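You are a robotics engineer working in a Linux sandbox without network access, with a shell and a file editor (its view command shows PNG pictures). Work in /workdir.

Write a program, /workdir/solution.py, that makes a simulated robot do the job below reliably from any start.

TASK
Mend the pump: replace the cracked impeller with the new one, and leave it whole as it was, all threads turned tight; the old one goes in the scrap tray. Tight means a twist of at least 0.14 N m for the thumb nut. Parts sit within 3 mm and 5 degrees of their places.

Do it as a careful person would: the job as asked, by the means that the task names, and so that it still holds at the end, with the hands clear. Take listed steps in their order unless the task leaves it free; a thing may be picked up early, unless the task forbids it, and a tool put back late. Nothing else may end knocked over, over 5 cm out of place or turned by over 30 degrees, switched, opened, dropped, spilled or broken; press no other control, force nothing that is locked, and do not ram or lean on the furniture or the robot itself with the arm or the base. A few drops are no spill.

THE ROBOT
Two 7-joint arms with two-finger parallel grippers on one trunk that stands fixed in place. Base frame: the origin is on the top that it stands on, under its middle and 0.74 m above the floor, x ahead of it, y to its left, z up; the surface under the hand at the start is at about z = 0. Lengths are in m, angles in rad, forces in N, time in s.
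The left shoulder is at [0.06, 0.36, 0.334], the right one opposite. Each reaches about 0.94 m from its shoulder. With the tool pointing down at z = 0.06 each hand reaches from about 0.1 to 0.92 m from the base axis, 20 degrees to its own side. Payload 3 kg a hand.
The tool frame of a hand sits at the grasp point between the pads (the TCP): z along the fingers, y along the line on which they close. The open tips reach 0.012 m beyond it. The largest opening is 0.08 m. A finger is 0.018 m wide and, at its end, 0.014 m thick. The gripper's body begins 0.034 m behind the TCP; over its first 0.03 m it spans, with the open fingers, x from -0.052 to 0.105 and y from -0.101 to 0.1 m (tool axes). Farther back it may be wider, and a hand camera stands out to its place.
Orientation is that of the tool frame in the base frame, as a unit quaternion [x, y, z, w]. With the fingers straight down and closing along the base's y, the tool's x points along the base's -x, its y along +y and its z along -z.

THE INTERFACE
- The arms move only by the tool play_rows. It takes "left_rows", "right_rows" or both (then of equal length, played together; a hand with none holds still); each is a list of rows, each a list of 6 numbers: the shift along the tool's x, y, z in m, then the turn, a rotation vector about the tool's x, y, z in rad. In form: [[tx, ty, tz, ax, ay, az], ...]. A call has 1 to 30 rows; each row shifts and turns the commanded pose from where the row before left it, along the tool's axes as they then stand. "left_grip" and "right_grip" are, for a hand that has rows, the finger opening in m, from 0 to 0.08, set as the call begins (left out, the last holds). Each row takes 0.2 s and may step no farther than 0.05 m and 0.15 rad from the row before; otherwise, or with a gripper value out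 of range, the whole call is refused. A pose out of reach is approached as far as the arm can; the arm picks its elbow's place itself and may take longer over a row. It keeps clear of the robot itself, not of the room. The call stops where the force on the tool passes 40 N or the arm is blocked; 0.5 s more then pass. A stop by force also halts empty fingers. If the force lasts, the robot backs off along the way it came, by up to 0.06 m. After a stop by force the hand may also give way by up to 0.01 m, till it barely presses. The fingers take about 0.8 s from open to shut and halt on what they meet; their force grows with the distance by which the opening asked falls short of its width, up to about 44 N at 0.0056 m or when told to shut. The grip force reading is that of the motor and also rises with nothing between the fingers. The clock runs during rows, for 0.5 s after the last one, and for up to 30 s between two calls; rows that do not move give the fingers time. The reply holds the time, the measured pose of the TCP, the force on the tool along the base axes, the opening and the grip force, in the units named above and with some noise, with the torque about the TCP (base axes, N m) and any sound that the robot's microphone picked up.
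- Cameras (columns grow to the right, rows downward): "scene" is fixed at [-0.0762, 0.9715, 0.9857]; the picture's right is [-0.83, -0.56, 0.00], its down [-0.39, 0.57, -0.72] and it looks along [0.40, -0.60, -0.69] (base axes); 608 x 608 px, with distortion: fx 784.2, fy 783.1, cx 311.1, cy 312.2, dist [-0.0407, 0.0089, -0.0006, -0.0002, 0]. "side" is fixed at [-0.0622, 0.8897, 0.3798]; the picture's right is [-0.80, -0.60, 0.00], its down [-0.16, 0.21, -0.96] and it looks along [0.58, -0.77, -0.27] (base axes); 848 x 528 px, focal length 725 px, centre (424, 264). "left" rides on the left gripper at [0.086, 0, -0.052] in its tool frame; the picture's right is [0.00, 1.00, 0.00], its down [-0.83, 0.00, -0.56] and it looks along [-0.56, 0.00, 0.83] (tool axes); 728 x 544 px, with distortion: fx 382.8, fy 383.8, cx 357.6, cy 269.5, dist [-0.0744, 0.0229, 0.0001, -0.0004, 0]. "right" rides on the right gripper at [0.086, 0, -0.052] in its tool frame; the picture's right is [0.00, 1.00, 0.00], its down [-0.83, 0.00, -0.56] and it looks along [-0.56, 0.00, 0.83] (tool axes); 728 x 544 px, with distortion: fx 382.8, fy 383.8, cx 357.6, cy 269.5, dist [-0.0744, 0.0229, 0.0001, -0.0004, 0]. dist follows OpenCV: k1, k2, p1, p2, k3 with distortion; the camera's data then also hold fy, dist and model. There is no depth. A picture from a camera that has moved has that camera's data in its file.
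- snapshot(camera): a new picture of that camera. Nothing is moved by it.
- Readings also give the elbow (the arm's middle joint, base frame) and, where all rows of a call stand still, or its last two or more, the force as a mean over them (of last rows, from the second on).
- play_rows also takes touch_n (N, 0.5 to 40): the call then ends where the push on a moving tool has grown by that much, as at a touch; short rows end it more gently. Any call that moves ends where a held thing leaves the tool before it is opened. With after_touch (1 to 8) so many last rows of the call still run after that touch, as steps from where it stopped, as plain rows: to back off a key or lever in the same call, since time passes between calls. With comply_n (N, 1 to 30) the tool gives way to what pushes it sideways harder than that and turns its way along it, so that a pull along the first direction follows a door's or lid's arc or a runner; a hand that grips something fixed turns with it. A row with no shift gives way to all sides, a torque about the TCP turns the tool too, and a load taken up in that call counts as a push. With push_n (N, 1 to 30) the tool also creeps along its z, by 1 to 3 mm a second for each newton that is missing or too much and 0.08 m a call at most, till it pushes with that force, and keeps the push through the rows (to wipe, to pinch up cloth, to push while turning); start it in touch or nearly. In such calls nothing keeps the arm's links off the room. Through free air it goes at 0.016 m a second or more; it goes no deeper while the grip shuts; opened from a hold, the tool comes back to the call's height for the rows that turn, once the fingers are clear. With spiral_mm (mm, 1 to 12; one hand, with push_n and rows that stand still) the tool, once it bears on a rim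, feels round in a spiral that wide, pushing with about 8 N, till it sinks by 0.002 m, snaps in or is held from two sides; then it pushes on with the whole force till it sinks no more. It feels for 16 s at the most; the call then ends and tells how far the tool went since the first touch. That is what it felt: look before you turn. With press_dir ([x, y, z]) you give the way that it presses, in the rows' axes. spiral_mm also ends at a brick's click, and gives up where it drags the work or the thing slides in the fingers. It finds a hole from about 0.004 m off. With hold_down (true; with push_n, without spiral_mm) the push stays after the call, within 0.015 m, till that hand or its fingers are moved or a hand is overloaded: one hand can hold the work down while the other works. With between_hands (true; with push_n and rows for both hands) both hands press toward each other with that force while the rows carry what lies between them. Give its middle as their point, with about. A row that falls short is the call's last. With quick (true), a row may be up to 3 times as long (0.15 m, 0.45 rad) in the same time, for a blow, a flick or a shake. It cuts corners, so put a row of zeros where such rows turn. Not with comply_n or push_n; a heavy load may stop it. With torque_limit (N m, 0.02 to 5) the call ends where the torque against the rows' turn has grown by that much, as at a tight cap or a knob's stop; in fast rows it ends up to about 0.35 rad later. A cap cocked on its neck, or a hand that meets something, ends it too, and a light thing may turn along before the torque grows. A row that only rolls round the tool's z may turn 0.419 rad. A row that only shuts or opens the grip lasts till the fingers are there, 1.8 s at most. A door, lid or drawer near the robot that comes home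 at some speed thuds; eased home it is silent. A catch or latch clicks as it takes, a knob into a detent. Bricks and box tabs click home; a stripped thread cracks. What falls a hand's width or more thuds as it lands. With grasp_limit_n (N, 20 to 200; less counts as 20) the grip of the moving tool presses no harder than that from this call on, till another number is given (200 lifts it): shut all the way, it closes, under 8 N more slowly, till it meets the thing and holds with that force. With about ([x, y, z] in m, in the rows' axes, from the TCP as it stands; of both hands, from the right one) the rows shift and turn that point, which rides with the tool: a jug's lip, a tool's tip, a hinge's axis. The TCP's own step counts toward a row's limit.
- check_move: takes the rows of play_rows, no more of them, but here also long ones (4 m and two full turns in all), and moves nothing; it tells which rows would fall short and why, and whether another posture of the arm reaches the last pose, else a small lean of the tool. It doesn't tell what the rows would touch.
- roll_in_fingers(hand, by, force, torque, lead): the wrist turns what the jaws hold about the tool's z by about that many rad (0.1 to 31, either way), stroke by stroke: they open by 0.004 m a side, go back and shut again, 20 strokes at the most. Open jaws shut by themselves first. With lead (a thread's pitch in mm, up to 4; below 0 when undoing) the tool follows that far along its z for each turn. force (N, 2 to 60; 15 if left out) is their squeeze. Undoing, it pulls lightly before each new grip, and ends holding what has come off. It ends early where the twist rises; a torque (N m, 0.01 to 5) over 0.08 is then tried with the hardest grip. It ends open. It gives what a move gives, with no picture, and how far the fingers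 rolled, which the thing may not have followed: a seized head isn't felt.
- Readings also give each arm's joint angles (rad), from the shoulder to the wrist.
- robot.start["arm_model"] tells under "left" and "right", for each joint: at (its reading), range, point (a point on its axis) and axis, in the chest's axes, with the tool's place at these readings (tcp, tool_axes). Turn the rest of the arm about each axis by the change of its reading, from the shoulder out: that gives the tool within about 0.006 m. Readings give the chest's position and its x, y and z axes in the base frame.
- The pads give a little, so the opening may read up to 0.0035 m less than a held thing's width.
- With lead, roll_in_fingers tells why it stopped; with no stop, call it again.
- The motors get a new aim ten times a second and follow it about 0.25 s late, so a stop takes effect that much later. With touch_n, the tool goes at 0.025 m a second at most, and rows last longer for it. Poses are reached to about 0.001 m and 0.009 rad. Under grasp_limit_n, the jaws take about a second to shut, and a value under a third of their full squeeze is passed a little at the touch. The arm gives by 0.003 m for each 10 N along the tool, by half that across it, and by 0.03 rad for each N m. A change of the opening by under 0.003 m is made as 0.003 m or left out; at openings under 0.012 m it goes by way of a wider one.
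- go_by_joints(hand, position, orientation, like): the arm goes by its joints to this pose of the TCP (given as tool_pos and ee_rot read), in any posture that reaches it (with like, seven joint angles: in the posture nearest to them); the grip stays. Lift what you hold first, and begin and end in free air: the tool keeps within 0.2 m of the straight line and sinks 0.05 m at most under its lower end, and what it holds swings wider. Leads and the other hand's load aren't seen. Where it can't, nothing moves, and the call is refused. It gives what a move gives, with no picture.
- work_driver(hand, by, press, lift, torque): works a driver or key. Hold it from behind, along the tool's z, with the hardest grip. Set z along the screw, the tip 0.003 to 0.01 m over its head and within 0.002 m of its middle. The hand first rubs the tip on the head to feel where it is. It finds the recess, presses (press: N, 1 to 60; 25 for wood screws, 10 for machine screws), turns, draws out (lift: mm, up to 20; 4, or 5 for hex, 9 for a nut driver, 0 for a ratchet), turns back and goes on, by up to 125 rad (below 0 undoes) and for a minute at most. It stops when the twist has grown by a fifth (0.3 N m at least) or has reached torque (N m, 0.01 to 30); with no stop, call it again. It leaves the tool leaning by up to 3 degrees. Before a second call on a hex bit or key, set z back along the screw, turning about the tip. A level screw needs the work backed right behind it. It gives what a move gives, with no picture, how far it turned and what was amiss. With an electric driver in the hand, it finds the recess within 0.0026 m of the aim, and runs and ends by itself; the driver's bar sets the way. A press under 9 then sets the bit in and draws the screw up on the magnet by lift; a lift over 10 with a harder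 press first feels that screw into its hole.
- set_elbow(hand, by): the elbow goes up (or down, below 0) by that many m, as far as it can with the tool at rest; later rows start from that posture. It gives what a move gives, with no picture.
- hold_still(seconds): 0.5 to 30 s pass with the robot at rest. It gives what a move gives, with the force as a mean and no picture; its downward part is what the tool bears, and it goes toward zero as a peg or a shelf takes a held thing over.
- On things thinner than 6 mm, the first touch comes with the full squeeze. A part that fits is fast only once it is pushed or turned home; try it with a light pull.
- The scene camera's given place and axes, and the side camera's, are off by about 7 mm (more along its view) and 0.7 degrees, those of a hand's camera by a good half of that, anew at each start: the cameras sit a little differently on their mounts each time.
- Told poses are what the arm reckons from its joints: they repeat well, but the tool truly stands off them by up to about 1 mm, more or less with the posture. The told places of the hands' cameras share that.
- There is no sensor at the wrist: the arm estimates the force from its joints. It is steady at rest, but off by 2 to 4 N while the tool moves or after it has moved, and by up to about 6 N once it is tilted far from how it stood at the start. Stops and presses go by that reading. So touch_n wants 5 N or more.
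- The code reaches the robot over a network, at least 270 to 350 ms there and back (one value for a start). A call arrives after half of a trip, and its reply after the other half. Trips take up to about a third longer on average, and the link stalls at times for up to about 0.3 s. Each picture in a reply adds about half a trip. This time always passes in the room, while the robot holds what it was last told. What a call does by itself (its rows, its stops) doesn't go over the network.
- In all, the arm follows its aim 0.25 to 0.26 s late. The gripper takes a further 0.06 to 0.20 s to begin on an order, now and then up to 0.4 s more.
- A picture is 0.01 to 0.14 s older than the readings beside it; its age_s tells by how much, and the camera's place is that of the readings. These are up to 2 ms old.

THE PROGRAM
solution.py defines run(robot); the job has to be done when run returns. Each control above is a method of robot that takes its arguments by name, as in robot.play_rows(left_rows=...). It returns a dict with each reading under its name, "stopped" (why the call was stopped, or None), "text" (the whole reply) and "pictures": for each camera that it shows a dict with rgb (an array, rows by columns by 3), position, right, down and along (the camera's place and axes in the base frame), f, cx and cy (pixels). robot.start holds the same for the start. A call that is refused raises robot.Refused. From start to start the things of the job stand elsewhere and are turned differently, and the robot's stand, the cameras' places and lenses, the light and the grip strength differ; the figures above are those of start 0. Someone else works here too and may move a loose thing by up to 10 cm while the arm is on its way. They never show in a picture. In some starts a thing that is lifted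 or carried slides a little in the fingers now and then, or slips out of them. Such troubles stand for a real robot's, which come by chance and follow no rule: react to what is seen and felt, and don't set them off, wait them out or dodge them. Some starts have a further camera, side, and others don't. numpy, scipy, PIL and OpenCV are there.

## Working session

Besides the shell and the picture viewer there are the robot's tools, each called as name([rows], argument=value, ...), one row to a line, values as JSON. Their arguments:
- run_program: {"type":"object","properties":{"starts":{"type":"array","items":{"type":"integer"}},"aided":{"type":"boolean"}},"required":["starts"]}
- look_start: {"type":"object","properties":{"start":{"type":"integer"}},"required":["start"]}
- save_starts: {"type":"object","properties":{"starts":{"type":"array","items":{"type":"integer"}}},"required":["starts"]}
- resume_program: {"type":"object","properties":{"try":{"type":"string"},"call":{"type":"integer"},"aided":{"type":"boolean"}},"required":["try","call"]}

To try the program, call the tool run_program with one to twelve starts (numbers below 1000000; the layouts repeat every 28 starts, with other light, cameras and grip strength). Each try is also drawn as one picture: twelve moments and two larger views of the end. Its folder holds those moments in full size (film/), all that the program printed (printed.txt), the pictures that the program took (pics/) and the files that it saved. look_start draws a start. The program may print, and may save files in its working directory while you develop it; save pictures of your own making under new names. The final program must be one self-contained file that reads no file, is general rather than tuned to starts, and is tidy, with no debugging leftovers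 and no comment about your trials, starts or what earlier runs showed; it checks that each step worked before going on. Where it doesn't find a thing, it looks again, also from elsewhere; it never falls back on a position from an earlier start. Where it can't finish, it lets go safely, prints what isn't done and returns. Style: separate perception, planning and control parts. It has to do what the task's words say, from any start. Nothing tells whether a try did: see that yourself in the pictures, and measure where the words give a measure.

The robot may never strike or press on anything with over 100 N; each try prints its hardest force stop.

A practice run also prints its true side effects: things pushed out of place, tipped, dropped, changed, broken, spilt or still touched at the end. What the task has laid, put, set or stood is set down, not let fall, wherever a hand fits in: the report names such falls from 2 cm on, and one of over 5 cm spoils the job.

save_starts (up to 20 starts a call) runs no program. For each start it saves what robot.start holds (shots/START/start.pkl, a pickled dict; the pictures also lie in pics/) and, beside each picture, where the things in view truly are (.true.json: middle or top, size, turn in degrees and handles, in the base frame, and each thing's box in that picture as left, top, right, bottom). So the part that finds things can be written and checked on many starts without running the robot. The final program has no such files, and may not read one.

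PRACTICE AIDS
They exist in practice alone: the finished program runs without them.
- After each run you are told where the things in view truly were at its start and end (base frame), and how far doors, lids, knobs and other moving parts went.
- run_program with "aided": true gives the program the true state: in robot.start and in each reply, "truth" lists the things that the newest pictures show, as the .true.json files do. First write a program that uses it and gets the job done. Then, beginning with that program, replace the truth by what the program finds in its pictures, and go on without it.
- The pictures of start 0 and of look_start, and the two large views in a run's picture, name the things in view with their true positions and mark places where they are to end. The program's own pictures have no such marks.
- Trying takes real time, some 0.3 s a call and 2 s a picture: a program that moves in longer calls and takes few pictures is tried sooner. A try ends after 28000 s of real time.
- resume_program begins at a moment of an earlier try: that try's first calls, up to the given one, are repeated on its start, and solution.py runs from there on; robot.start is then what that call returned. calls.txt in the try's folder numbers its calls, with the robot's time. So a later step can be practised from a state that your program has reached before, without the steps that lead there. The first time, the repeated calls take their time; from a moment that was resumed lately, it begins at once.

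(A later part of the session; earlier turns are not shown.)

```bash
cd /workdir; cat dev/harness.py dev/lg.py dev/util.py dev/q1.py dev/build.sh dev/core0.py dev/mk.sh; ls runs | tail -8; ls runs/020_start9 | head -20; ls shots | head -50
```

```text
# ---- development harness ----
import pickle, time, traceback, sys
np.set_printoptions(precision=4, suppress=True, linewidth=200)
LOG, NOTE = [], open('note.txt', 'w')
def note(*a): print(*a, file=NOTE, flush=True)
class Proxy:
    def __init__(s, robot):
        s.robot, s.start, s.Refused, s.n, s.last, s.pics = robot, robot.start, robot.Refused, 0, robot.start, 0
    def __getattr__(s, name):
        def call(**kw):
            stack = [f.name for f in traceback.extract_stack()[:-1] if f.name not in ('run', '_run', '<module>', 'attempt', 'order', 'play', 'w', 'main', '<genexpr>', 'look', 'inner')]
            s.n += 1
            r = getattr(s.robot, name)(**kw)
            if name != 'snapshot': s.last = r
            s.reply = r
            LOG.append(dict(n=s.n, name=name, kw=kw, stack=stack[-6:], r={k: v for k, v in r.items() if k != 'pictures'}))
            return r
        return call
_order, _look, _attempt, _run = Arm.order, Arm.look, Job.attempt, run
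def order(self, control, goal, **kw):
    try: return _order(self, control, goal, **kw)
    finally:
        if LOG: LOG[-1].update(hand=self.hand, goal=(goal.p, goal.yaw, goal.lean), cmd=self.command.p, item=self.item and self.item.part.name, hold=self.item and tuple(self.hold))
def look(self):
    v = _look(self); P = self.robot; pic = dict(P.reply['pictures'][self.hand])
    pic['rgb'] = cv2.imencode('.png', np.asarray(pic['rgb']))[1]
    sc = self.planner.scene
    pickle.dump(dict(pic=pic, truth=P.reply.get('truth'), p=self.tool.p, R=self.tool.axes, opening=self.opening, mount=self.mount, gains=self.gains,
                     pump=sc.pump and tuple(sc.pump), closed=sc.housing.fitted, item=self.item and self.item.part.name, hold=self.item and tuple(self.hold), stack=LOG[-1]['stack'], hand=self.hand), open('v%04d.pkl' % P.n, 'wb'))
    return v
def attempt(self, name, step, tries):
    P = self.arms[0].robot; note('==', name, 'call', P.n, 't', P.last['time_s'])
    if STOP and name.startswith(STOP): raise StopIteration
    def inner():
        try: step()
        except Setback as e: note('SETBACK call', P.n, e); raise
    try: return _attempt(self, name, inner, tries)
    finally: pickle.dump(LOG, open('log.pkl', 'wb'))
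def brief(x):
    if isinstance(x, Fit): return brief(x.frame) + ' s=%.2f' % x.support
    if isinstance(x, Frame): return '%s yaw %.1f tilt %.1f' % (x.p, np.degrees(x.yaw), np.degrees(x.tilt))
    if isinstance(x, tuple): return ' '.join(map(brief, x))
    return str(x)
def spy(name):
    f = globals()[name]
    def w(*a, **k):
        r = f(*a, **k); note('  ', LOG[-1]['n'], name, getattr(a[1], 'name', a[1] if isinstance(a[1], str) else ''), brief(r)); return r
    globals()[name] = w
for _n in ('search_pump', 'search_tray', 'search_leaflet', 'calibrate', 'refine_pump', 'find_part', 'refine_held', 'shows_ground'): spy(_n)
Arm.order, Arm.look, Job.attempt = order, look, attempt
def run(robot):
    try: _run(Proxy(robot))
    except StopIteration: pass
    finally: pickle.dump(LOG, open('log.pkl', 'wb'))
import pickle,sys,numpy as np
np.set_printoptions(precision=4,suppress=True,linewidth=250)
def show(run,a,b,name=None,only=None):
    for e in pickle.load(open(f'/workdir/runs/{run}/log.pkl','rb')):
        if not a<=e['n']<=b: continue
        r=e['r']; st='>'.join(e['stack'][-2:])
        if only and only not in '>'.join(e['stack']): continue
        if e['name']=='snapshot': o='look '+st
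        else:
            h=e['hand']; p=np.array(r[h+'_tool_pos'])
            o='%s %s %s e%s y%.2f l%.2f F%s Mz%.2f op%.4f'%(h[0],'J' if e['name']=='go_by_joints' else e['stack'][-1] if e['stack'][-1]!='slide' else e['stack'][-2],p,np.round((p-e['cmd'])*1e3,1),e['goal'][1],e['goal'][2],np.array(r[h+'_contact_force']),r[h+'_moment'][2],r[h+'_opening'])
            if r['stopped']: o+=' STOP' if 'asked' in r['stopped'] else ' STOP '+r['stopped'][:90]
            x=[l for l in r['text'].split('\n') if not l.startswith(('left_','right_','chest','time_s','truth','left joints','right joints','stopped'))]
            if x: o+=' '+'|'.join(x)[:100]
        if name:
            t=[t for t in r.get('truth',[]) if name in t['name'] and 'centre' in t]
            if t and e['name']!='snapshot': t=sorted(t,key=lambda t:np.linalg.norm(np.array(t['centre'])-p))[:1]
            o+=''.join(' T%s %d %d'%(t['centre'],t['yaw'],t['tilt']) for t in t)
        print(e['n'],o)
if __name__=='__main__': show(sys.argv[1],int(sys.argv[2]),int(sys.argv[3]),*sys.argv[4:])
import pickle,glob,time,sys
for f in sorted(glob.glob('/workdir/src/[1-6]*.py')): exec(open(f).read())
np.set_printoptions(precision=4,suppress=True,linewidth=200)
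def load(f):
    d=pickle.load(open(f,'rb'))
    if isinstance(d,dict) and 'pic' in d and d['pic']['rgb'].ndim<3: d['pic']['rgb']=cv2.imdecode(d['pic']['rgb'],1)
    return d
def mk(d,mount=None,gains=None):
    if isinstance(d,str): d=load(d)
    return View(d['pic'],Frame(d['p'],d['R']),d['opening'],d.get('mount',np.zeros(6)) if mount is None else mount,d.get('gains',np.ones(3)) if gains is None else gains)
def tr(d,name):
    return [(t['centre'],t['yaw'],t['tilt']) for t in d['truth'] or [] if t['name']==name and 'centre' in t]
def draw(view,P,k=2,col=(0,255,0),gamma=0.7,around=None,half=110):
    im=cv2.resize(np.uint8(255*(np.clip(view.rgb,0,255)/255)**gamma),None,fx=k,fy=k,interpolation=cv2.INTER_CUBIC)
    for u in view.project(np.vstack(P)): cv2.circle(im,tuple(int(a) for a in np.round((u+0.5)*k-0.5)),1,col,-1)
    if around is not None:
        u=np.clip(view.project(around).astype(int),half,[728-half,544-half]); im=im[k*(u[1]-half):k*(u[1]+half),k*(u[0]-half):k*(u[0]+half)]
    return im[::-1,::-1]
def pts(outline,frame,view): return [frame.point(e.points) for e in outline(frame,view)]
def save(im): cv2.imwrite('/workdir/pics/a.png',np.ascontiguousarray(im[:,:,::-1]))
def sheet(ims,nc):
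    ims=list(ims)
    while len(ims)%nc: ims.append(ims[0]*0)
    save(np.vstack([np.hstack(ims[i:i+nc]) for i in range(0,len(ims),nc)]))
exec(open('/workdir/dev/util.py').read())
sys.path.insert(0,'/workdir/dev')
from layouts import layout
def build(s):
    th=layout(s); st=load(f'/workdir/shots/{s}/start.pkl'); sc=Scene()
    F=lambda n:upright(at_height(th[n][0],0),np.radians(th[n][1] or 0))
    sc.pump=F('pump jig'); lf=F('pump leaflet'); y=lf.yaw+np.pi/2
    sc.leaflet=upright(lf.p-0.0965*level(y),y)
    sc.trays={'blue':F('spares tray' if 'spares tray' in th else 'new impeller'),'red':F('scrap tray')}
    if 'yellow t-shirt' in th: sc.cloth=cylinder(0.08,0,0,at_height(th['yellow t-shirt'][0],0))
    sc.new.place=upright(at_height(th['new impeller'][0],.004))
    g=Grid(sc.pump.p,0.45,0.005); P=g.points; free=np.ones(P.shape[:2],bool)
    for f,size in [(sc.pump,PLATE_SIZE)]+[(t,TRAY_SIZE) for t in sc.trays.values()]: free&=~(np.abs(f.local(P)[...,:2])<size/2).all(-1)
    l=sc.leaflet.local(P); free&=~((l[...,0]>0)&(np.abs(l[...,1])<.21))
    free&=(P[...,0]>0.06)&(P[...,0]<0.55)&(np.abs(P[...,1])<0.53)
    for c in ([.06,.36],[.06,-.36]): free&=apart(P,c)>0.13
    room=cv2.distanceTransform(np.uint8(free),cv2.DIST_L2,5)*g.cell
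    sc.table=P[::2,::2].reshape(-1,3),room[::2,::2].ravel()
    M={h:ArmModel(st,h) for h in ('left','right')}
    return sc,{'left':Planner(M['left'],M['right'],sc),'right':Planner(M['right'],M['left'],sc)}
if __name__=='__main__':
  for s in map(int,sys.argv[1:]) if sys.argv[1:] else range(28):
    t0=time.time()
    try: sc,PL=build(s)
    except KeyError as e: print(s,'missing',e); continue
    h=max(PL,key=lambda h:apart(PL[h].model.shoulder,sc.pump.p)); P=PL[h]; o=f'{s:2d} {h[0]} '
    for hh in PL:
        vs=[PL[hh].viewpoint(sc.pump.p+UP*.1,.105,t,le) for t,le in ((0,(.45,.25,0)),(.9,(0,.25,.45)),(-.8,(0,.25,.45)),(-2.5,(0,-.25)),(2.5,(0,-.25)))]
        o+=hh[0]+':'+''.join('-' if v is None else str(int(abs(v.lean)*10)) for v in vs)+' '
    for n in sc.nuts:
        p=P.turning(n); o+=' nut '+('NONE' if p is None else '%.3f'%min(P.room(p.turned(a),n) for a in np.linspace(-.85,.85,5)))
    for it in sc.items[:4]:
        it.parking=P.parking(it); o+=' '+('NONE' if it.parking is None else '%.2f'%apart(it.parking,sc.pump.p))
    for it in sc.items[:4]:
        it.fitted=False; it.place=upright(it.parking) if it.parking is not None else None
    for it,src in ((sc.old,sc.pump.carry(sc.old.seat)),(sc.new,sc.new.place)):
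      for hh in PL:
        r='-'
        for lean in LEANS[:5]:
            g=next(PL[hh].grips(it,src,lean),None)
            if g is None: continue
            hold=g.frame.relative(src)
            e=PL[hh].setting(it,hold,sc.trays['red'].p+UP*.004) if it is sc.old else PL[hh].fitting(it,hold)
            if e is not None: r='%.2f(%d,%d)'%(lean,PL[hh].room(g,it)*1e3,PL[hh].room(e,it)*1e3); break
        o+=f' {it.part.name[0]}{hh[0]}:{r}'
    print(o,'%.0fs'%(time.time()-t0))
#!/bin/bash
# build.sh final | build.sh dev [stop-step-prefix] [extra.py]
cd /workdir
cat src/[1-6]*.py > solution.py
if [ "$1" = dev ]; then echo "STOP = '$2'" >> solution.py; cat dev/harness.py >> solution.py; [ -n "$3" ] && cat $3 >> solution.py; fi
python -m py_compile solution.py && wc -l solution.py
import numpy as np, cv2, pickle, time
from collections import namedtuple
from scipy.spatial.transform import Rotation as Rot
np.set_printoptions(precision=4, suppress=True, linewidth=200)
UP = np.array([0.0, 0.0, 1.0])

def wrap(a): return (a + np.pi) % (2 * np.pi) - np.pi
def unit(a): return np.array([np.cos(a), np.sin(a), 0.0])
def turn(v): return cv2.Rodrigues(np.asarray(v, float))[0]

class Pose(namedtuple("Pose", "p yaw lean")):
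    @property
    def axes(s): return turn(UP * s.yaw) @ np.diag([-1.0, 1.0, -1.0]) @ turn([0, s.lean, 0])
    def moved(s, d): return s._replace(p=s.p + d)
    def at(s, z): return s._replace(p=np.r_[s.p[:2], z])

class Kinematics:
    def __init__(s, start, hand):
        m = start["arm_model"][hand]; c = np.array(start["chest position"])
        s.at = np.array(m["at"]); s.range = np.array(m["range"]); s.points = np.array(m["point"]) + c
        s.axes = np.array(m["axis"]); s.axes /= np.linalg.norm(s.axes, axis=1)[:, None]
        s.tcp = np.array(m["tcp"]) + c; s.tool = np.array(m["tool_axes"]).T
        s.shoulder = s.points[0]; s.side = -np.sign(s.shoulder[1])
    def forward(s, q):
        R, t, P, A = np.eye(3), np.zeros(3), [], []
        for point, axis, angle in zip(s.points, s.axes, q - s.at):
            P.append(R @ point + t); A.append(R @ axis)
            step = turn(axis * angle)
            t, R = t + R @ (point - step @ point), R @ step
        return R @ s.tcp + t, R @ s.tool, np.array(P), np.array(A)
    def heading(s, p): return np.arctan2(p[1] - s.shoulder[1], p[0] - s.shoulder[0])
    def solve(s, pose):
        h = s.heading(pose.p)
        q = np.array([s.side * h, 0.2, 0, 2.3, 0, 0.7, s.side * (h - pose.yaw)])
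        goal = pose.axes; free = [0, 1, 3, 4, 5, 6]
        for _ in range(30):
            p, R, P, A = s.forward(q)
            e = np.r_[pose.p - p, 0.3 * cv2.Rodrigues(goal @ R.T)[0].ravel()]
            if np.linalg.norm(e) < 3e-4: return q
            J = np.vstack([np.cross(A, p - P).T, 0.3 * A.T])[:, free]
            d = np.linalg.solve(J.T @ J + 1e-4 * np.eye(6), J.T @ e)
            q[free] += d * min(1, 0.5 / np.abs(d).max())
        return None
    def margin(s, pose):
        q = s.solve(pose)
        if q is None: return -1
        m = np.minimum(q - s.range[:, 0], s.range[:, 1] - q); m[3] = min(4 * (s.range[3, 1] - q[3]), q[3] - 0.7)
        return m.min()

def extra(r):
    return ' | '.join(l for l in r['text'].split('\n') if not l.startswith(('left_', 'right_', 'chest', 'time_s', 'truth', 'left joints', 'right joints')))
def truth(r, name, near=None):
    t = [t for t in r.get('truth', []) if t['name'] == name]
    if near is not None: t = sorted(t, key=lambda t: np.linalg.norm(np.array(t['centre'][:2]) - near[:2]))
    return (t[0]['centre'], t[0]['yaw'], t[0]['tilt']) if t else None

class Arm:
    def __init__(s, robot, hand, start=None):
        s.robot, s.hand = robot, hand
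        s.kin = Kinematics(start or robot.start, hand)
        s.aim = Pose(np.zeros(3), 0.0, 0.0)
        s.take(robot.start); s.resync()
    def resync(s):
        s.cp, s.cR = s.p.copy(), s.R.copy()
        yaw = np.arctan2(-s.R[0, 1], s.R[1, 1]); guess = s.kin.heading(s.p) - s.kin.side * s.q[6]
        yaw = guess + wrap(yaw - guess)
        s.aim = Pose(s.p.copy(), yaw, np.arctan2(s.R[2, 0], -s.R[2, 2]))
    def take(s, r):
        s.r = r
        s.p = np.array(r[s.hand + '_tool_pos'], float)
        s.R = Rot.from_quat(r[s.hand + '_ee_rot']).as_matrix()
        s.opening = r[s.hand + '_opening']
        s.force = np.array(r[s.hand + '_contact_force']); s.moment = np.array(r[s.hand + '_moment'])
        s.q = np.array(r[s.hand + '_joint angles'])
        return r
    def way(s, a, b, step, spin):
        sh = s.kin.shoulder * [1, 1, 0]
        ha, hb = s.kin.heading(a.p), s.kin.heading(b.p)
        ra, rb = np.linalg.norm((a.p - sh)[:2]), np.linalg.norm((b.p - sh)[:2])
        length = np.linalg.norm([rb - ra, max(ra, rb) * (hb - ha), b.p[2] - a.p[2]])
        n = max(1, int(np.ceil(max(length / step, np.hypot(b.yaw - a.yaw, b.lean - a.lean) / spin))))
        return [Pose(sh + (ra + (rb - ra) * t) * unit(ha + (hb - ha) * t) + UP * (a.p[2] + (b.p[2] - a.p[2]) * t),
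                     a.yaw + (b.yaw - a.yaw) * t, a.lean + (b.lean - a.lean) * t) for t in np.arange(1, n + 1) / n]
    def follow(s, poses, grip=None, **kw):
        for i in range(0, len(poses), 30):
            rows, p, R = [], s.cp, s.cR
            for w in poses[i:i + 30]:
                rows.append(np.round(np.r_[R.T @ (w.p - p), cv2.Rodrigues(R.T @ w.axes)[0].ravel()], 7).tolist()); p, R = w.p, w.axes
            a = {s.hand + '_rows': rows}
            if grip is not None: a[s.hand + '_grip'] = grip
            r = s.take(s.robot.play_rows(**a, **kw))
            s.cp, s.cR, s.aim = p, R, w
            if r['stopped'] or 'out of reach' in r['text'] or 'push_n' in kw or 'comply_n' in kw:
                s.resync(); break
        return r
    def move(s, *goals, grip=None, step=0.04, spin=0.13, log=False, **kw):
        poses, a = [], s.aim
        for b in goals: poses += s.way(a, b, step, spin); a = b
        r = s.follow(poses, grip, **kw)
        if log or r['stopped'] or 'out of reach' in r['text']: s.log('move')
        return r
    def grip(s, w, **kw): return s.follow([s.aim], w, **kw)
    def log(s, tag=''):
        print(s.hand[0], tag, s.p, 'yaw %.2f' % s.aim.yaw, 'e', np.round((s.p - s.cp) * 1e3, 1), 'F', s.force, 'M', s.moment, 'op', s.opening, s.r[s.hand + '_grasp_force'], 't', s.r['time_s'], extra(s.r))
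    def snap(s, name):
        r = s.robot.snapshot(camera=s.hand)
        pickle.dump(dict(pic=dict(r['pictures'][s.hand]), truth=r.get('truth'), p=s.p, R=s.R, q=s.q, opening=s.opening), open(name + '.pkl', 'wb'))
        return r

def roll(A, yaw, grip, dz=0.0, rate=0.4, **kw):
    a = A.aim.moved(UP * dz); n = int(np.ceil(abs(yaw - a.yaw) / rate))
    return A.follow([a, a] + [a._replace(yaw=a.yaw + (yaw - a.yaw) * (i + 1) / n) for i in range(n)], grip, **kw)

def nut_yaw(A, c, bearing):
    mid = A.kin.heading(c) + A.kin.side * 0.785
    return mid + wrap(2 * (bearing - mid)) / 2

def stud_xy(pump, yaw, n):
    b = yaw + np.radians(90 + 120 * n)
    return np.r_[pump[:2], 0] + 0.046 * unit(b), b

def jgo(A, pose, log=True):
    q = A.kin.solve(pose); t0 = A.r['time_s']; w0 = time.time()
    r = A.take(A.robot.go_by_joints(hand=A.hand, position=pose.p.tolist(), orientation=Rot.from_matrix(pose.axes).as_quat().tolist(), like=q.tolist()))
    A.cp, A.cR, A.aim = pose.p.copy(), pose.axes, pose
    if log: print('jgo', A.q, 'dq', np.abs(A.q - q).max().round(3), 'elbow', r[A.hand + '_elbow'], 'e', np.round((A.p - pose.p) * 1e3, 1), 'dt %.1f %.1f' % (r['time_s'] - t0, time.time() - w0), extra(r))
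    return r
#!/bin/bash
# usage: mk.sh script start
cd /workdir
python - "$2" > /tmp/start_snip.py <<'P'
import pickle,sys
s=pickle.load(open(f'shots/{sys.argv[1]}/start.pkl','rb'))
print('START =',repr({'arm_model':s['arm_model'],'chest position':s['chest position']}))
P
cat dev/core0.py /tmp/start_snip.py $1 > solution.py
018_start1
018_start22
018_start9
019_start17
019_start2
020_start17
020_start2
020_start9
calls.txt
film
film.png
log.pkl
note.txt
pics
printed.txt
solution.py
v0004.pkl
v0005.pkl
v0008.pkl
v0010.pkl
v0012.pkl
v0014.pkl
v0017.pkl
v0019.pkl
v0021.pkl
v0023.pkl
v0026.pkl
v0081.pkl
0
1
10
11
12
13
14
15
16
17
18
19
2
20
21
22
23
24
25
26
27
3
4
5
6
7
8
9
```

View /workdir/start0/pics/000_scene.png

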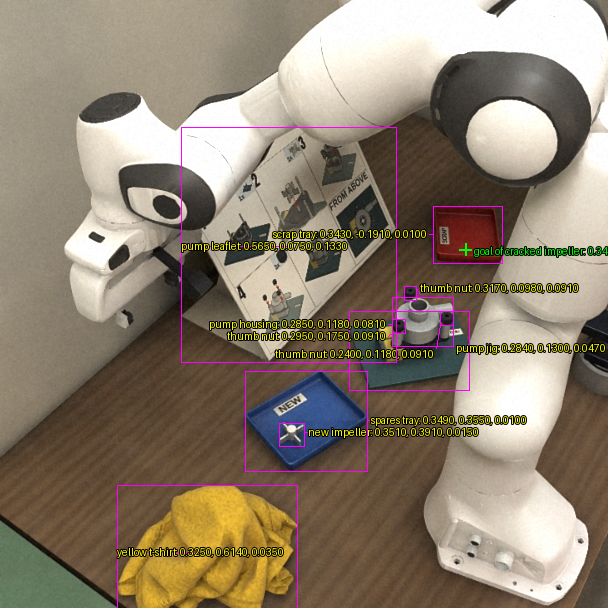

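```bash
cd /workdir; cat runs/020_start9/note.txt | cut -c1-150 | head -120
```

```text
== find the pump and the trays call 0 t 0.0
   5 search_pump  [ 0.253 -0.039  0.   ] yaw -105.0 tilt 0.0
   5 search_leaflet  [ 0.488 -0.049  0.   ] yaw 0.0 tilt 0.0
   5 search_tray blue [0.4345 0.271  0.    ] yaw 94.0 tilt 0.0
   5 search_tray red [ 0.386  -0.2975  0.    ] yaw 94.0 tilt 0.0
== measure the pump call 5 t 4.7
   8 search_pump  [ 0.254  -0.0445  0.    ] yaw -104.0 tilt 0.0
   14 calibrate  [ 0.2572 -0.0412  0.    ] yaw -104.1 tilt 0.0 s=0.78 [-0.0032  0.0005  0.0013 -0.0099  0.0053 -0.0027]
   17 search_pump  [ 0.2567 -0.0402  0.    ] yaw -104.0 tilt 0.0
   23 calibrate  [ 0.2558 -0.0409 -0.    ] yaw -104.1 tilt 0.0 s=0.86 [-0.0012  0.0017 -0.0037  0.0045  0.0007 -0.0042]
== choose where to lay the parts call 23 t 44.3
== take off thumb nut 1 call 23 t 44.3
   26 refine_pump  [ 0.2558 -0.0409 -0.    ] yaw -104.2 tilt 0.0
   81 shows_ground wood True
   85 find_part thumb nut [0.1642 0.0606 0.    ] yaw -0.0 tilt 0.0
== take off thumb nut 2 call 85 t 209.9
   89 refine_pump  [ 0.2566 -0.0414 -0.    ] yaw -103.9 tilt 0.0
   144 shows_ground wood True
   148 find_part thumb nut [ 0.182  -0.1598 -0.    ] yaw -0.0 tilt 0.0
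== take off thumb nut 3 call 148 t 361.9
   152 refine_pump  [ 0.2552 -0.0403 -0.    ] yaw -103.4 tilt 0.0
   207 shows_ground wood True
   211 find_part thumb nut [ 0.3727  0.041  -0.    ] yaw 0.0 tilt 0.0
== take off the housing call 211 t 513.7
   215 refine_pump  [ 0.2551 -0.0401 -0.    ] yaw -103.6 tilt 0.0
   224 shows_ground wood True
   228 find_part housing [ 0.392  -0.0786  0.    ] yaw 132.1 tilt 0.0
== put the cracked impeller in the scrap tray call 228 t 552.3
   233 refine_pump  [ 0.2559 -0.0404 -0.    ] yaw -103.6 tilt 0.0
   242 shows_ground red True
   246 find_part cracked impeller [ 0.3867 -0.2976  0.004 ] yaw 28.8 tilt 0.0
== fit the new impeller call 246 t 592.6
   249 search_tray blue [0.4355 0.2705 0.    ] yaw 94.0 tilt 0.0
   249 find_part new impeller [0.4221 0.3048 0.004 ] yaw 4.3 tilt 0.0
   253 find_part new impeller [0.4222 0.3048 0.004 ] yaw 4.2 tilt 0.0
   260 refine_pump  [ 0.2549 -0.0401 -0.    ] yaw -103.6 tilt 0.0
   260 refine_held new impeller [-0.001   0.0001  0.026 ] yaw -84.7 tilt 178.1 s=0.72
SETBACK call 294 the new impeller doesn't go into its place
   299 shows_ground wood True
   303 find_part new impeller [ 0.1312 -0.1193 -0.    ] yaw 22.9 tilt 0.0
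   306 find_part new impeller [ 0.1312 -0.1189 -0.    ] yaw 23.0 tilt 0.0
   314 refine_pump  [ 0.2551 -0.0402 -0.    ] yaw -103.6 tilt 0.0
   314 refine_held new impeller [ 0.0004 -0.      0.0235] yaw 3.5 tilt 179.0 s=0.70
SETBACK call 348 the new impeller doesn't go into its place
   353 shows_ground wood True
   357 find_part new impeller [ 0.1316 -0.1191 -0.    ] yaw 24.6 tilt 0.0
   360 find_part new impeller [ 0.1316 -0.1192 -0.    ] yaw 24.5 tilt 0.0
   368 refine_pump  [ 0.2548 -0.0404 -0.    ] yaw -103.6 tilt 0.0
   368 refine_held new impeller [-0.0012 -0.0001  0.0254] yaw 52.2 tilt 179.2 s=0.76
SETBACK call 402 the new impeller doesn't go into its place
   407 shows_ground wood True
   411 find_part new impeller [ 0.1309 -0.1189 -0.    ] yaw 27.1 tilt 0.0
   414 find_part new impeller [ 0.1308 -0.1187 -0.    ] yaw 27.2 tilt 0.0
   422 refine_pump  [ 0.2551 -0.0404 -0.    ] yaw -103.6 tilt 0.0
   422 refine_held new impeller [-0.0003  0.0001  0.0244] yaw -26.5 tilt 179.1 s=0.68
== put the housing back call 430 t 925.2
   435 find_part housing [ 0.3932 -0.0795  0.    ] yaw 12.4 tilt 0.0
   443 refine_pump  [ 0.2562 -0.0404 -0.    ] yaw -103.6 tilt 0.0
   443 refine_held housing [-0.0008  0.0002  0.0468] yaw 70.0 tilt 179.8 s=0.71
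== screw on thumb nut 1 call 451 t 968.1
   455 find_part thumb nut [ 0.1652  0.0607 -0.    ] yaw -0.0 tilt 0.0
   462 refine_pump  [ 0.2554 -0.0407 -0.    ] yaw -103.7 tilt 0.0
== screw on thumb nut 2 call 517 t 1127.3
   522 find_part thumb nut [ 0.1818 -0.1596 -0.    ] yaw 0.0 tilt 0.0
   529 refine_pump  [ 0.2554 -0.041  -0.    ] yaw -103.7 tilt 0.0
== screw on thumb nut 3 call 576 t 1268.7
   581 find_part thumb nut [ 0.3723  0.0408 -0.    ] yaw 0.0 tilt 0.0
   588 refine_pump  [ 0.2554 -0.0396 -0.    ] yaw -104.2 tilt 0.0
== tighten thumb nut 1 call 649 t 1440.8
   654 refine_pump  [ 0.2545 -0.0404 -0.    ] yaw -104.6 tilt 0.0
== tighten thumb nut 2 call 668 t 1474.0
   671 refine_pump  [ 0.2547 -0.0403 -0.    ] yaw -103.9 tilt 0.0
== tighten thumb nut 3 call 691 t 1521.1
   694 refine_pump  [ 0.2543 -0.04   -0.    ] yaw -104.8 tilt 0.0
== check the pump call 706 t 1546.9
   709 search_pump  [ 0.2538 -0.0405  0.    ] yaw -105.0 tilt 0.0
== draw the hands clear call 709 t 1550.2
```

```bash
cd /workdir; python dev/lg.py 020_start9 451 530 "thumb nut" | cut -c1-200
```

```text
451 look _run_code>fit_housing T[0.165, 0.06, 0.007] -71 0 T[0.182, -0.16, 0.007] 34 0 T[0.373, 0.041, 0.007] -96 0
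452 r grip [ 0.255  -0.0406  0.1357] e[-0.2 -0.2  0. ] y0.25 l0.00 F[ 0.1  0.7 -1. ] Mz-0.20 op0.0286 T[0.165, 0.06, 0.007] -71 0
453 r J [0.1638 0.061  0.1297] e[-0.4  0.4 -0.3] y-0.64 l0.00 F[0.2 0.5 0.4] Mz0.02 op0.0286 T[0.165, 0.06, 0.007] -71 0
454 r lower [0.1645 0.0605 0.0545] e[ 0.3 -0.1 -0.5] y-0.64 l0.00 F[0.4 2.  0. ] Mz-0.06 op0.0286 T[0.165, 0.06, 0.007] -71 0
455 look bring>pick_up T[0.165, 0.06, 0.007] -71 0 T[0.182, -0.16, 0.007] 34 0 T[0.373, 0.041, 0.007] -96 0
456 r pick_up [0.1651 0.0613 0.0544] e[-0.1  0.6 -0.6] y-0.64 l0.00 F[ 0.4  1.6 -0.1] Mz-0.09 op0.0286 T[0.165, 0.06, 0.007] -71 0
457 r lower [0.1649 0.0606 0.0149] e[-0.3 -0.1 -0.1] y-0.64 l0.00 F[-1.1  0.7  0.2] Mz-0.06 op0.0286 T[0.165, 0.06, 0.007] -71 0
458 r grip [0.165  0.0606 0.0149] e[-0.2 -0.1 -0.1] y-0.64 l0.00 F[-1.1  0.8  0.1] Mz-0.06 op0.0184 T[0.165, 0.06, 0.007] -71 0
459 r rise [0.1652 0.0611 0.0448] e[ 0.   0.4 -0.2] y-0.64 l0.00 F[-0.2  0.2 -0.4] Mz-0.16 op0.0184 T[0.165, 0.061, 0.036] -71 0
460 r travel [0.1659 0.0604 0.1342] e[ 0.7 -0.3 -0.8] y-0.64 l0.00 F[ 0.7  1.1 -0.7] Mz-0.13 op0.0184 T[0.165, 0.06, 0.126] -71 0
461 r J [ 0.3012 -0.0514  0.1346] e[ 0.3 -0.2 -0.4] y2.91 l0.00 F[-0.7  0.8  0.3] Mz-0.12 op0.0184 T[0.301, -0.052, 0.126] 131 0
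462 look bring>hover T[0.301, -0.052, 0.126] 131 0 T[0.182, -0.16, 0.007] 34 0 T[0.373, 0.041, 0.007] -96 0
463 r fit_nut [ 0.2998 -0.0515  0.1346] e[-0.3  0.1 -0.4] y2.90 l0.00 F[-0.2  1.   0.6] Mz-0.01 op0.0184 T[0.299, -0.052, 0.126] 131 0
464 r stroke [ 0.2998 -0.0514  0.1353] e[-0.3  0.2  0.3] y3.75 l0.00 F[-0.3  1.4  0.3] Mz-0.08 op0.0184 T[0.3, -0.052, 0.127] 180 0
465 r feel_in [ 0.2998 -0.0514  0.1352] e[-0.3  0.2  0.2] y3.75 l0.00 F[-0.3  0.9  0.1] Mz-0.02 op0.0184 T[0.3, -0.052, 0.127] -180 0
466 r lower [ 0.2999 -0.0514  0.1096] e[-0.2  0.2 -0.4] y3.75 l0.00 F[0.5 1.1 0.5] Mz0.01 op0.0184 T[0.3, -0.052, 0.101] -180 0
467 r feel_in [ 0.2999 -0.0514  0.1098] e[-0.4  0.3 -0.2] y3.75 l0.00 F[0.6 1.  0.5] Mz-0.02 op0.0184 T[0.3, -0.052, 0.102] -180 0
468 r lower [ 0.3006 -0.0515  0.1052] e[0.3 0.2 0. ] y3.75 l0.00 F[-0.5  0.7  0.6] Mz0.03 op0.0187 STOP T[0.3, -0.052, 0.097] -180 0
469 r stroke [ 0.3007 -0.0511  0.1049] e[0.4 0.6 1. ] y2.05 l0.00 F[-1.5  0.9  2.7] Mz0.09 op0.0187 T[0.3, -0.052, 0.097] 82 0
470 r rise [ 0.3007 -0.0511  0.1049] e[ 0.4  0.6 -3. ] y2.05 l0.00 F[ 0.6  4.6 -8.6] Mz0.12 op0.0187 T[0.3, -0.052, 0.097] 82 0
471 r holds_fast [ 0.3007 -0.0511  0.1049] e[0.4 0.6 1. ] y2.05 l0.00 F[-1.5  1.7 -0.6] Mz0.13 op0.0187 T[0.3, -0.052, 0.097] 82 0
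472 r stroke [ 0.3009 -0.052   0.1039] e[ 0.6 -0.3  0. ] y3.75 l0.00 F[ 0.2  0.9 -0.2] Mz-0.18 op0.0286 T[0.3, -0.052, 0.097] 82 0
473 r stroke [ 0.3008 -0.0517  0.1038] e[ 0.5  0.  -0.1] y2.05 l0.00 F[ 0.4  0.8 -0.1] Mz-0.06 op0.0184 T[0.3, -0.052, 0.096] -16 0
474 r stroke [ 0.3005 -0.0515  0.1035] e[ 0.2  0.2 -0.1] y3.75 l0.00 F[ 0.2  0.7 -0.3] Mz0.00 op0.0282 T[0.3, -0.052, 0.096] -16 0
475 r stroke [ 0.3007 -0.0517  0.1034] e[ 0.4  0.  -0.2] y2.05 l0.00 F[ 0.4  1.8 -1.1] Mz-0.06 op0.0184 T[0.3, -0.052, 0.096] -112 0
476 r stroke [ 0.3009 -0.0517  0.1042] e[0.6 0.  0.8] y3.75 l0.00 F[ 0.2  0.6 -0.4] Mz-0.14 op0.0282 T[0.3, -0.052, 0.096] -112 0
477 r stroke [ 0.3006 -0.0516  0.1028] e[ 0.3  0.1 -0.6] y2.05 l0.00 F[0.9 2.  1. ] Mz-0.16 op0.0187 T[0.3, -0.052, 0.096] 150 0
478 r stroke [ 0.3007 -0.0519  0.1029] e[ 0.4 -0.2 -0.2] y3.75 l0.00 F[ 0.5  1.1 -1. ] Mz0.01 op0.0279 T[0.3, -0.052, 0.096] 150 0
479 r stroke [ 0.3007 -0.0517  0.1029] e[ 0.4  0.  -0.2] y2.05 l0.00 F[-1.3  2.1 -0.5] Mz-0.05 op0.0184 T[0.3, -0.052, 0.096] 52 0
480 r stroke [ 0.3008 -0.0514  0.1036] e[0.5 0.3 0.8] y3.75 l0.00 F[0.1 1.8 1. ] Mz-0.23 op0.0282 T[0.3, -0.052, 0.096] 53 0
481 r stroke [ 0.3003 -0.0519  0.1031] e[0. 0. 0.] y2.05 l0.00 F[-0.2  0.1  0.2] Mz0.03 op0.0184 STOP T[0.3, -0.052, 0.096] 30 0
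482 r stroke [ 0.2999 -0.0518  0.1027] e[-0.4 -0.1  0.2] y3.75 l0.00 F[-0.5  1.6  0. ] Mz-0.03 op0.0286 T[0.3, -0.052, 0.096] 30 0
483 r stroke [ 0.3004 -0.051   0.1025] e[ 0.1  0.7 -0. ] y2.05 l0.00 F[0.6 1.9 0.3] Mz-0.19 op0.0184 T[0.3, -0.052, 0.095] -68 0
484 r stroke [ 0.3002 -0.0514  0.1026] e[-0.1  0.3  0.3] y3.75 l0.00 F[-0.1  0.1  1.8] Mz-0.06 op0.0286 T[0.3, -0.052, 0.095] -68 0
485 r stroke [ 0.3005 -0.0511  0.1017] e[ 0.2  0.6 -0.6] y2.05 l0.00 F[ 1.7  2.7 -0.5] Mz-0.10 op0.0187 T[0.3, -0.052, 0.095] -166 0
486 r stroke [ 0.2998 -0.0517  0.1021] e[-0.5  0.   0.1] y3.75 l0.00 F[ 0.3  0.2 -0.3] Mz-0.19 op0.0286 T[0.3, -0.052, 0.095] -166 0
487 r stroke [ 0.3003 -0.0509  0.102 ] e[-0.   0.8 -0. ] y2.05 l0.00 F[-0.2  0.6 -0.2] Mz-0.05 op0.0187 T[0.3, -0.052, 0.095] 97 0
488 r stroke [ 0.2999 -0.0514  0.1024] e[-0.4  0.3  0.7] y3.75 l0.00 F[-0.4  1.2  0.1] Mz-0.17 op0.0275 T[0.3, -0.052, 0.095] 97 0
489 r stroke [ 0.3004 -0.0511  0.1021] e[0.1 0.6 0.4] y2.05 l0.00 F[ 0.5  0.4 -0.1] Mz-0.13 op0.0184 T[0.3, -0.052, 0.094] 0 0
490 r stroke [ 0.2998 -0.0515  0.1009] e[-0.5  0.2 -0.6] y3.75 l0.00 F[-0.3  1.3 -0.9] Mz-0.18 op0.0286 T[0.3, -0.052, 0.094] 0 0
491 r stroke [ 0.3002 -0.0511  0.1009] e[0. 0. 0.] y2.05 l0.00 F[ 0.6  3.4 -0.5] Mz0.13 op0.0187 STOP T[0.3, -0.052, 0.094] -98 0
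492 r stroke [ 0.3005 -0.051   0.1012] e[0.2 0.7 0. ] y3.75 l0.00 F[0.9 0.6 0.8] Mz-0.03 op0.0279 T[0.3, -0.052, 0.094] -98 0
493 r stroke [ 0.301  -0.0518  0.101 ] e[ 0.7 -0.1 -0.2] y2.05 l0.00 F[ 1.9 -2.6 -0.3] Mz0.06 op0.0184 T[0.3, -0.052, 0.094] 165 0
494 r stroke [ 0.3005 -0.0513  0.1008] e[ 0.2  0.4 -0.1] y3.75 l0.00 F[-0.6  1.   0.2] Mz0.06 op0.0282 T[0.3, -0.052, 0.094] 164 0
495 r stroke [ 0.3007 -0.0517  0.1004] e[ 0.4  0.  -0.5] y2.05 l0.00 F[-0.3  0.7  0.4] Mz-0.07 op0.0184 T[0.3, -0.052, 0.094] 67 0
496 r stroke [ 0.3009 -0.0515  0.1008] e[0.6 0.2 0.1] y3.75 l0.00 F[-0.6  0.9 -0.5] Mz-0.07 op0.0286 T[0.3, -0.052, 0.094] 67 0
497 r stroke [ 0.3007 -0.0516  0.1006] e[0. 0. 0.] y2.05 l0.00 F[-0.8  1.3 -0.5] Mz0.17 op0.0187 STOP T[0.3, -0.052, 0.093] -30 0
498 r stroke [ 0.3006 -0.0513  0.1   ] e[ 0.3  0.4 -0.4] y3.75 l0.00 F[-1.3  0.2 -0.3] Mz0.04 op0.0286 T[0.3, -0.052, 0.093] -30 0
499 r stroke [ 0.3007 -0.0516  0.0998] e[ 0.4  0.1 -0.6] y2.05 l0.00 F[-0.1  1.1 -0.2] Mz-0.10 op0.0184 T[0.3, -0.052, 0.093] -127 0
500 r stroke [ 0.3005 -0.0516  0.0999] e[ 0.2  0.1 -0.2] y3.75 l0.00 F[ 0.1  0.5 -1.3] Mz-0.07 op0.0282 T[0.3, -0.052, 0.093] -127 0
501 r stroke [ 0.3006 -0.0514  0.0996] e[ 0.3  0.3 -0.5] y2.05 l0.00 F[ 1.4  2.1 -0.6] Mz-0.06 op0.0187 T[0.3, -0.052, 0.093] 135 0
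502 r stroke [ 0.3002 -0.0517  0.0998] e[-0.1  0.  -0. ] y3.75 l0.00 F[ 1.3 -0.5 -2. ] Mz0.00 op0.0286 T[0.3, -0.052, 0.093] 135 0
503 r stroke [ 0.3004 -0.0509  0.0995] e[ 0.1  0.8 -0.3] y2.05 l0.00 F[ 2.3  4.2 -0.3] Mz0.03 op0.0187 T[0.3, -0.052, 0.093] 38 0
504 r stroke [ 0.3006 -0.0512  0.0999] e[0.3 0.5 0.3] y3.75 l0.00 F[-0.3  0.5  0.1] Mz0.02 op0.0275 T[0.3, -0.052, 0.093] 37 0
505 r stroke [ 0.3007 -0.0514  0.0997] e[0.4 0.3 0.1] y2.05 l0.00 F[ 0.3  1.  -1.3] Mz-0.11 op0.0184 T[0.3, -0.052, 0.092] -60 0
506 r stroke [ 0.3011 -0.0519  0.0996] e[ 0.8 -0.2  0.3] y3.75 l0.00 F[-0.4  1.4 -1. ] Mz-0.08 op0.0286 T[0.3, -0.052, 0.092] -60 0
507 r stroke [ 0.3006 -0.0511  0.0989] e[ 0.3  0.6 -0.4] y2.05 l0.00 F[0.1 2.5 0.1] Mz-0.07 op0.0187 T[0.3, -0.052, 0.092] -158 0
508 r stroke [ 0.3005 -0.052   0.0986] e[ 0.2 -0.3 -0.4] y3.75 l0.00 F[-0.7  1.2 -0.7] Mz-0.05 op0.0279 T[0.3, -0.052, 0.092] -158 0
509 r stroke [ 0.3006 -0.0516  0.0985] e[ 0.3  0.1 -0.5] y2.05 l0.00 F[ 0.6  1.9 -1.1] Mz-0.10 op0.0184 T[0.3, -0.052, 0.092] 104 0
510 r stroke [ 0.3002 -0.0515  0.0986] e[-0.1  0.2 -0.4] y3.75 l0.00 F[-0.8  0.8  0.2] Mz-0.22 op0.0286 T[0.3, -0.052, 0.092] 105 0
511 r stroke [ 0.3005 -0.0518  0.0986] e[0. 0. 0.] y2.05 l0.00 F[-0.2  0.6 -0.2] Mz0.09 op0.0184 STOP T[0.3, -0.052, 0.092] 81 0
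512 r stroke [ 0.3005 -0.0517  0.099 ] e[0.2 0.  0. ] y3.75 l0.00 F[-0.7  1.1 -0.5] Mz-0.34 op0.0286 T[0.3, -0.052, 0.092] 81 0
513 r stroke [ 0.3007 -0.0518  0.099 ] e[0. 0. 0.] y2.05 l0.00 F[ 0.7  0.3 -0.4] Mz-0.05 op0.0184 STOP T[0.3, -0.052, 0.092] 60 0
514 r stroke [ 0.3008 -0.0518  0.0989] e[ 0.5 -0.1 -0.1] y3.75 l0.00 F[ 0.2  1.  -0.2] Mz-0.16 op0.0282 T[0.3, -0.052, 0.092] 60 0
515 r stroke [ 0.3008 -0.0518  0.0987] e[ 0.5 -0.1 -0.3] y2.05 l0.00 F[-1.4 -1.1  0.1] Mz0.08 op0.0187 T[0.3, -0.052, 0.091] -38 0
516 r grip [ 0.3006 -0.0517  0.099 ] e[0.3 0.  0. ] y2.05 l0.00 F[-0.4 -0.9 -0.5] Mz0.07 op0.0286 T[0.3, -0.052, 0.091] -38 0
517 r rise [ 0.3001 -0.0515  0.1341] e[-0.2  0.2  0.1] y2.05 l0.00 F[-0.2  0.7 -0.4] Mz-0.28 op0.0286 T[0.3, -0.052, 0.091] -38 0
518 r J [ 0.4499 -0.3502  0.42  ] e[ 0.  -0.2  0. ] y0.03 l0.00 F[-0.3  0.7 -0.6] Mz0.12 op0.0286 T[0.3, -0.052, 0.091] -38 0
519 l grip [0.3    0.6196 0.3998] e[ 0.1 -0.4 -0.2] y0.83 l0.00 F[-1.3  2.4  1. ] Mz0.06 op0.0289 T[0.373, 0.041, 0.007] -96 0
520 l J [ 0.182  -0.1597  0.0998] e[ 0.   0.1 -0.2] y0.62 l0.00 F[-0.1  1.2  0.5] Mz0.04 op0.0289 T[0.182, -0.16, 0.007] 34 0
521 l lower [ 0.1817 -0.1599  0.0551] e[-0.3 -0.1  0.1] y0.62 l0.00 F[-1.6  0.6  1.5] Mz0.22 op0.0289 T[0.182, -0.16, 0.007] 34 0
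522 look bring>pick_up T[0.3, -0.052, 0.091] -38 0 T[0.182, -0.16, 0.007] 34 0 T[0.373, 0.041, 0.007] -96 0
523 l pick_up [ 0.1817 -0.1596  0.0548] e[-0.1  0.  -0.2] y0.62 l0.00 F[-1.3  0.9  2.1] Mz0.16 op0.0289 T[0.182, -0.16, 0.007] 34 0
524 l lower [ 0.182  -0.1601  0.015 ] e[ 0.2 -0.5  0. ] y0.62 l0.00 F[-0.4  0.8  0.9] Mz0.13 op0.0289 T[0.182, -0.16, 0.007] 34 0
525 l grip [ 0.1819 -0.1598  0.0148] e[ 0.1 -0.2 -0.2] y0.62 l0.00 F[-0.4  0.8  0.8] Mz0.11 op0.0184 T[0.182, -0.16, 0.007] 34 0
526 l rise [ 0.1818 -0.1599  0.0453] e[-0.  -0.3  0.3] y0.62 l0.00 F[-1.   1.5  0.9] Mz-0.03 op0.0184 T[0.182, -0.159, 0.038] 34 0
527 l travel [ 0.1815 -0.1591  0.1342] e[-0.3  0.5 -0.8] y0.62 l0.00 F[-0.9  1.4 -0.4] Mz-0.07 op0.0184 T[0.182, -0.159, 0.127] 34 0
528 l J [0.2425 0.0033 0.1349] e[ 0.  -0.1 -0.1] y-1.29 l0.00 F[-0.8  0.   1.2] Mz-0.06 op0.0184 T[0.243, 0.003, 0.127] -75 0
529 look bring>hover T[0.3, -0.052, 0.091] -38 0 T[0.243, 0.002, 0.127] -75 0 T[0.373, 0.041, 0.007] -96 0
530 l fit_nut [0.2424 0.0031 0.1349] e[-0.1 -0.  -0.1] y-1.29 l0.00 F[-0.5  0.2  1.5] Mz-0.09 op0.0184 T[0.243, 0.002, 0.127] -75 0
```

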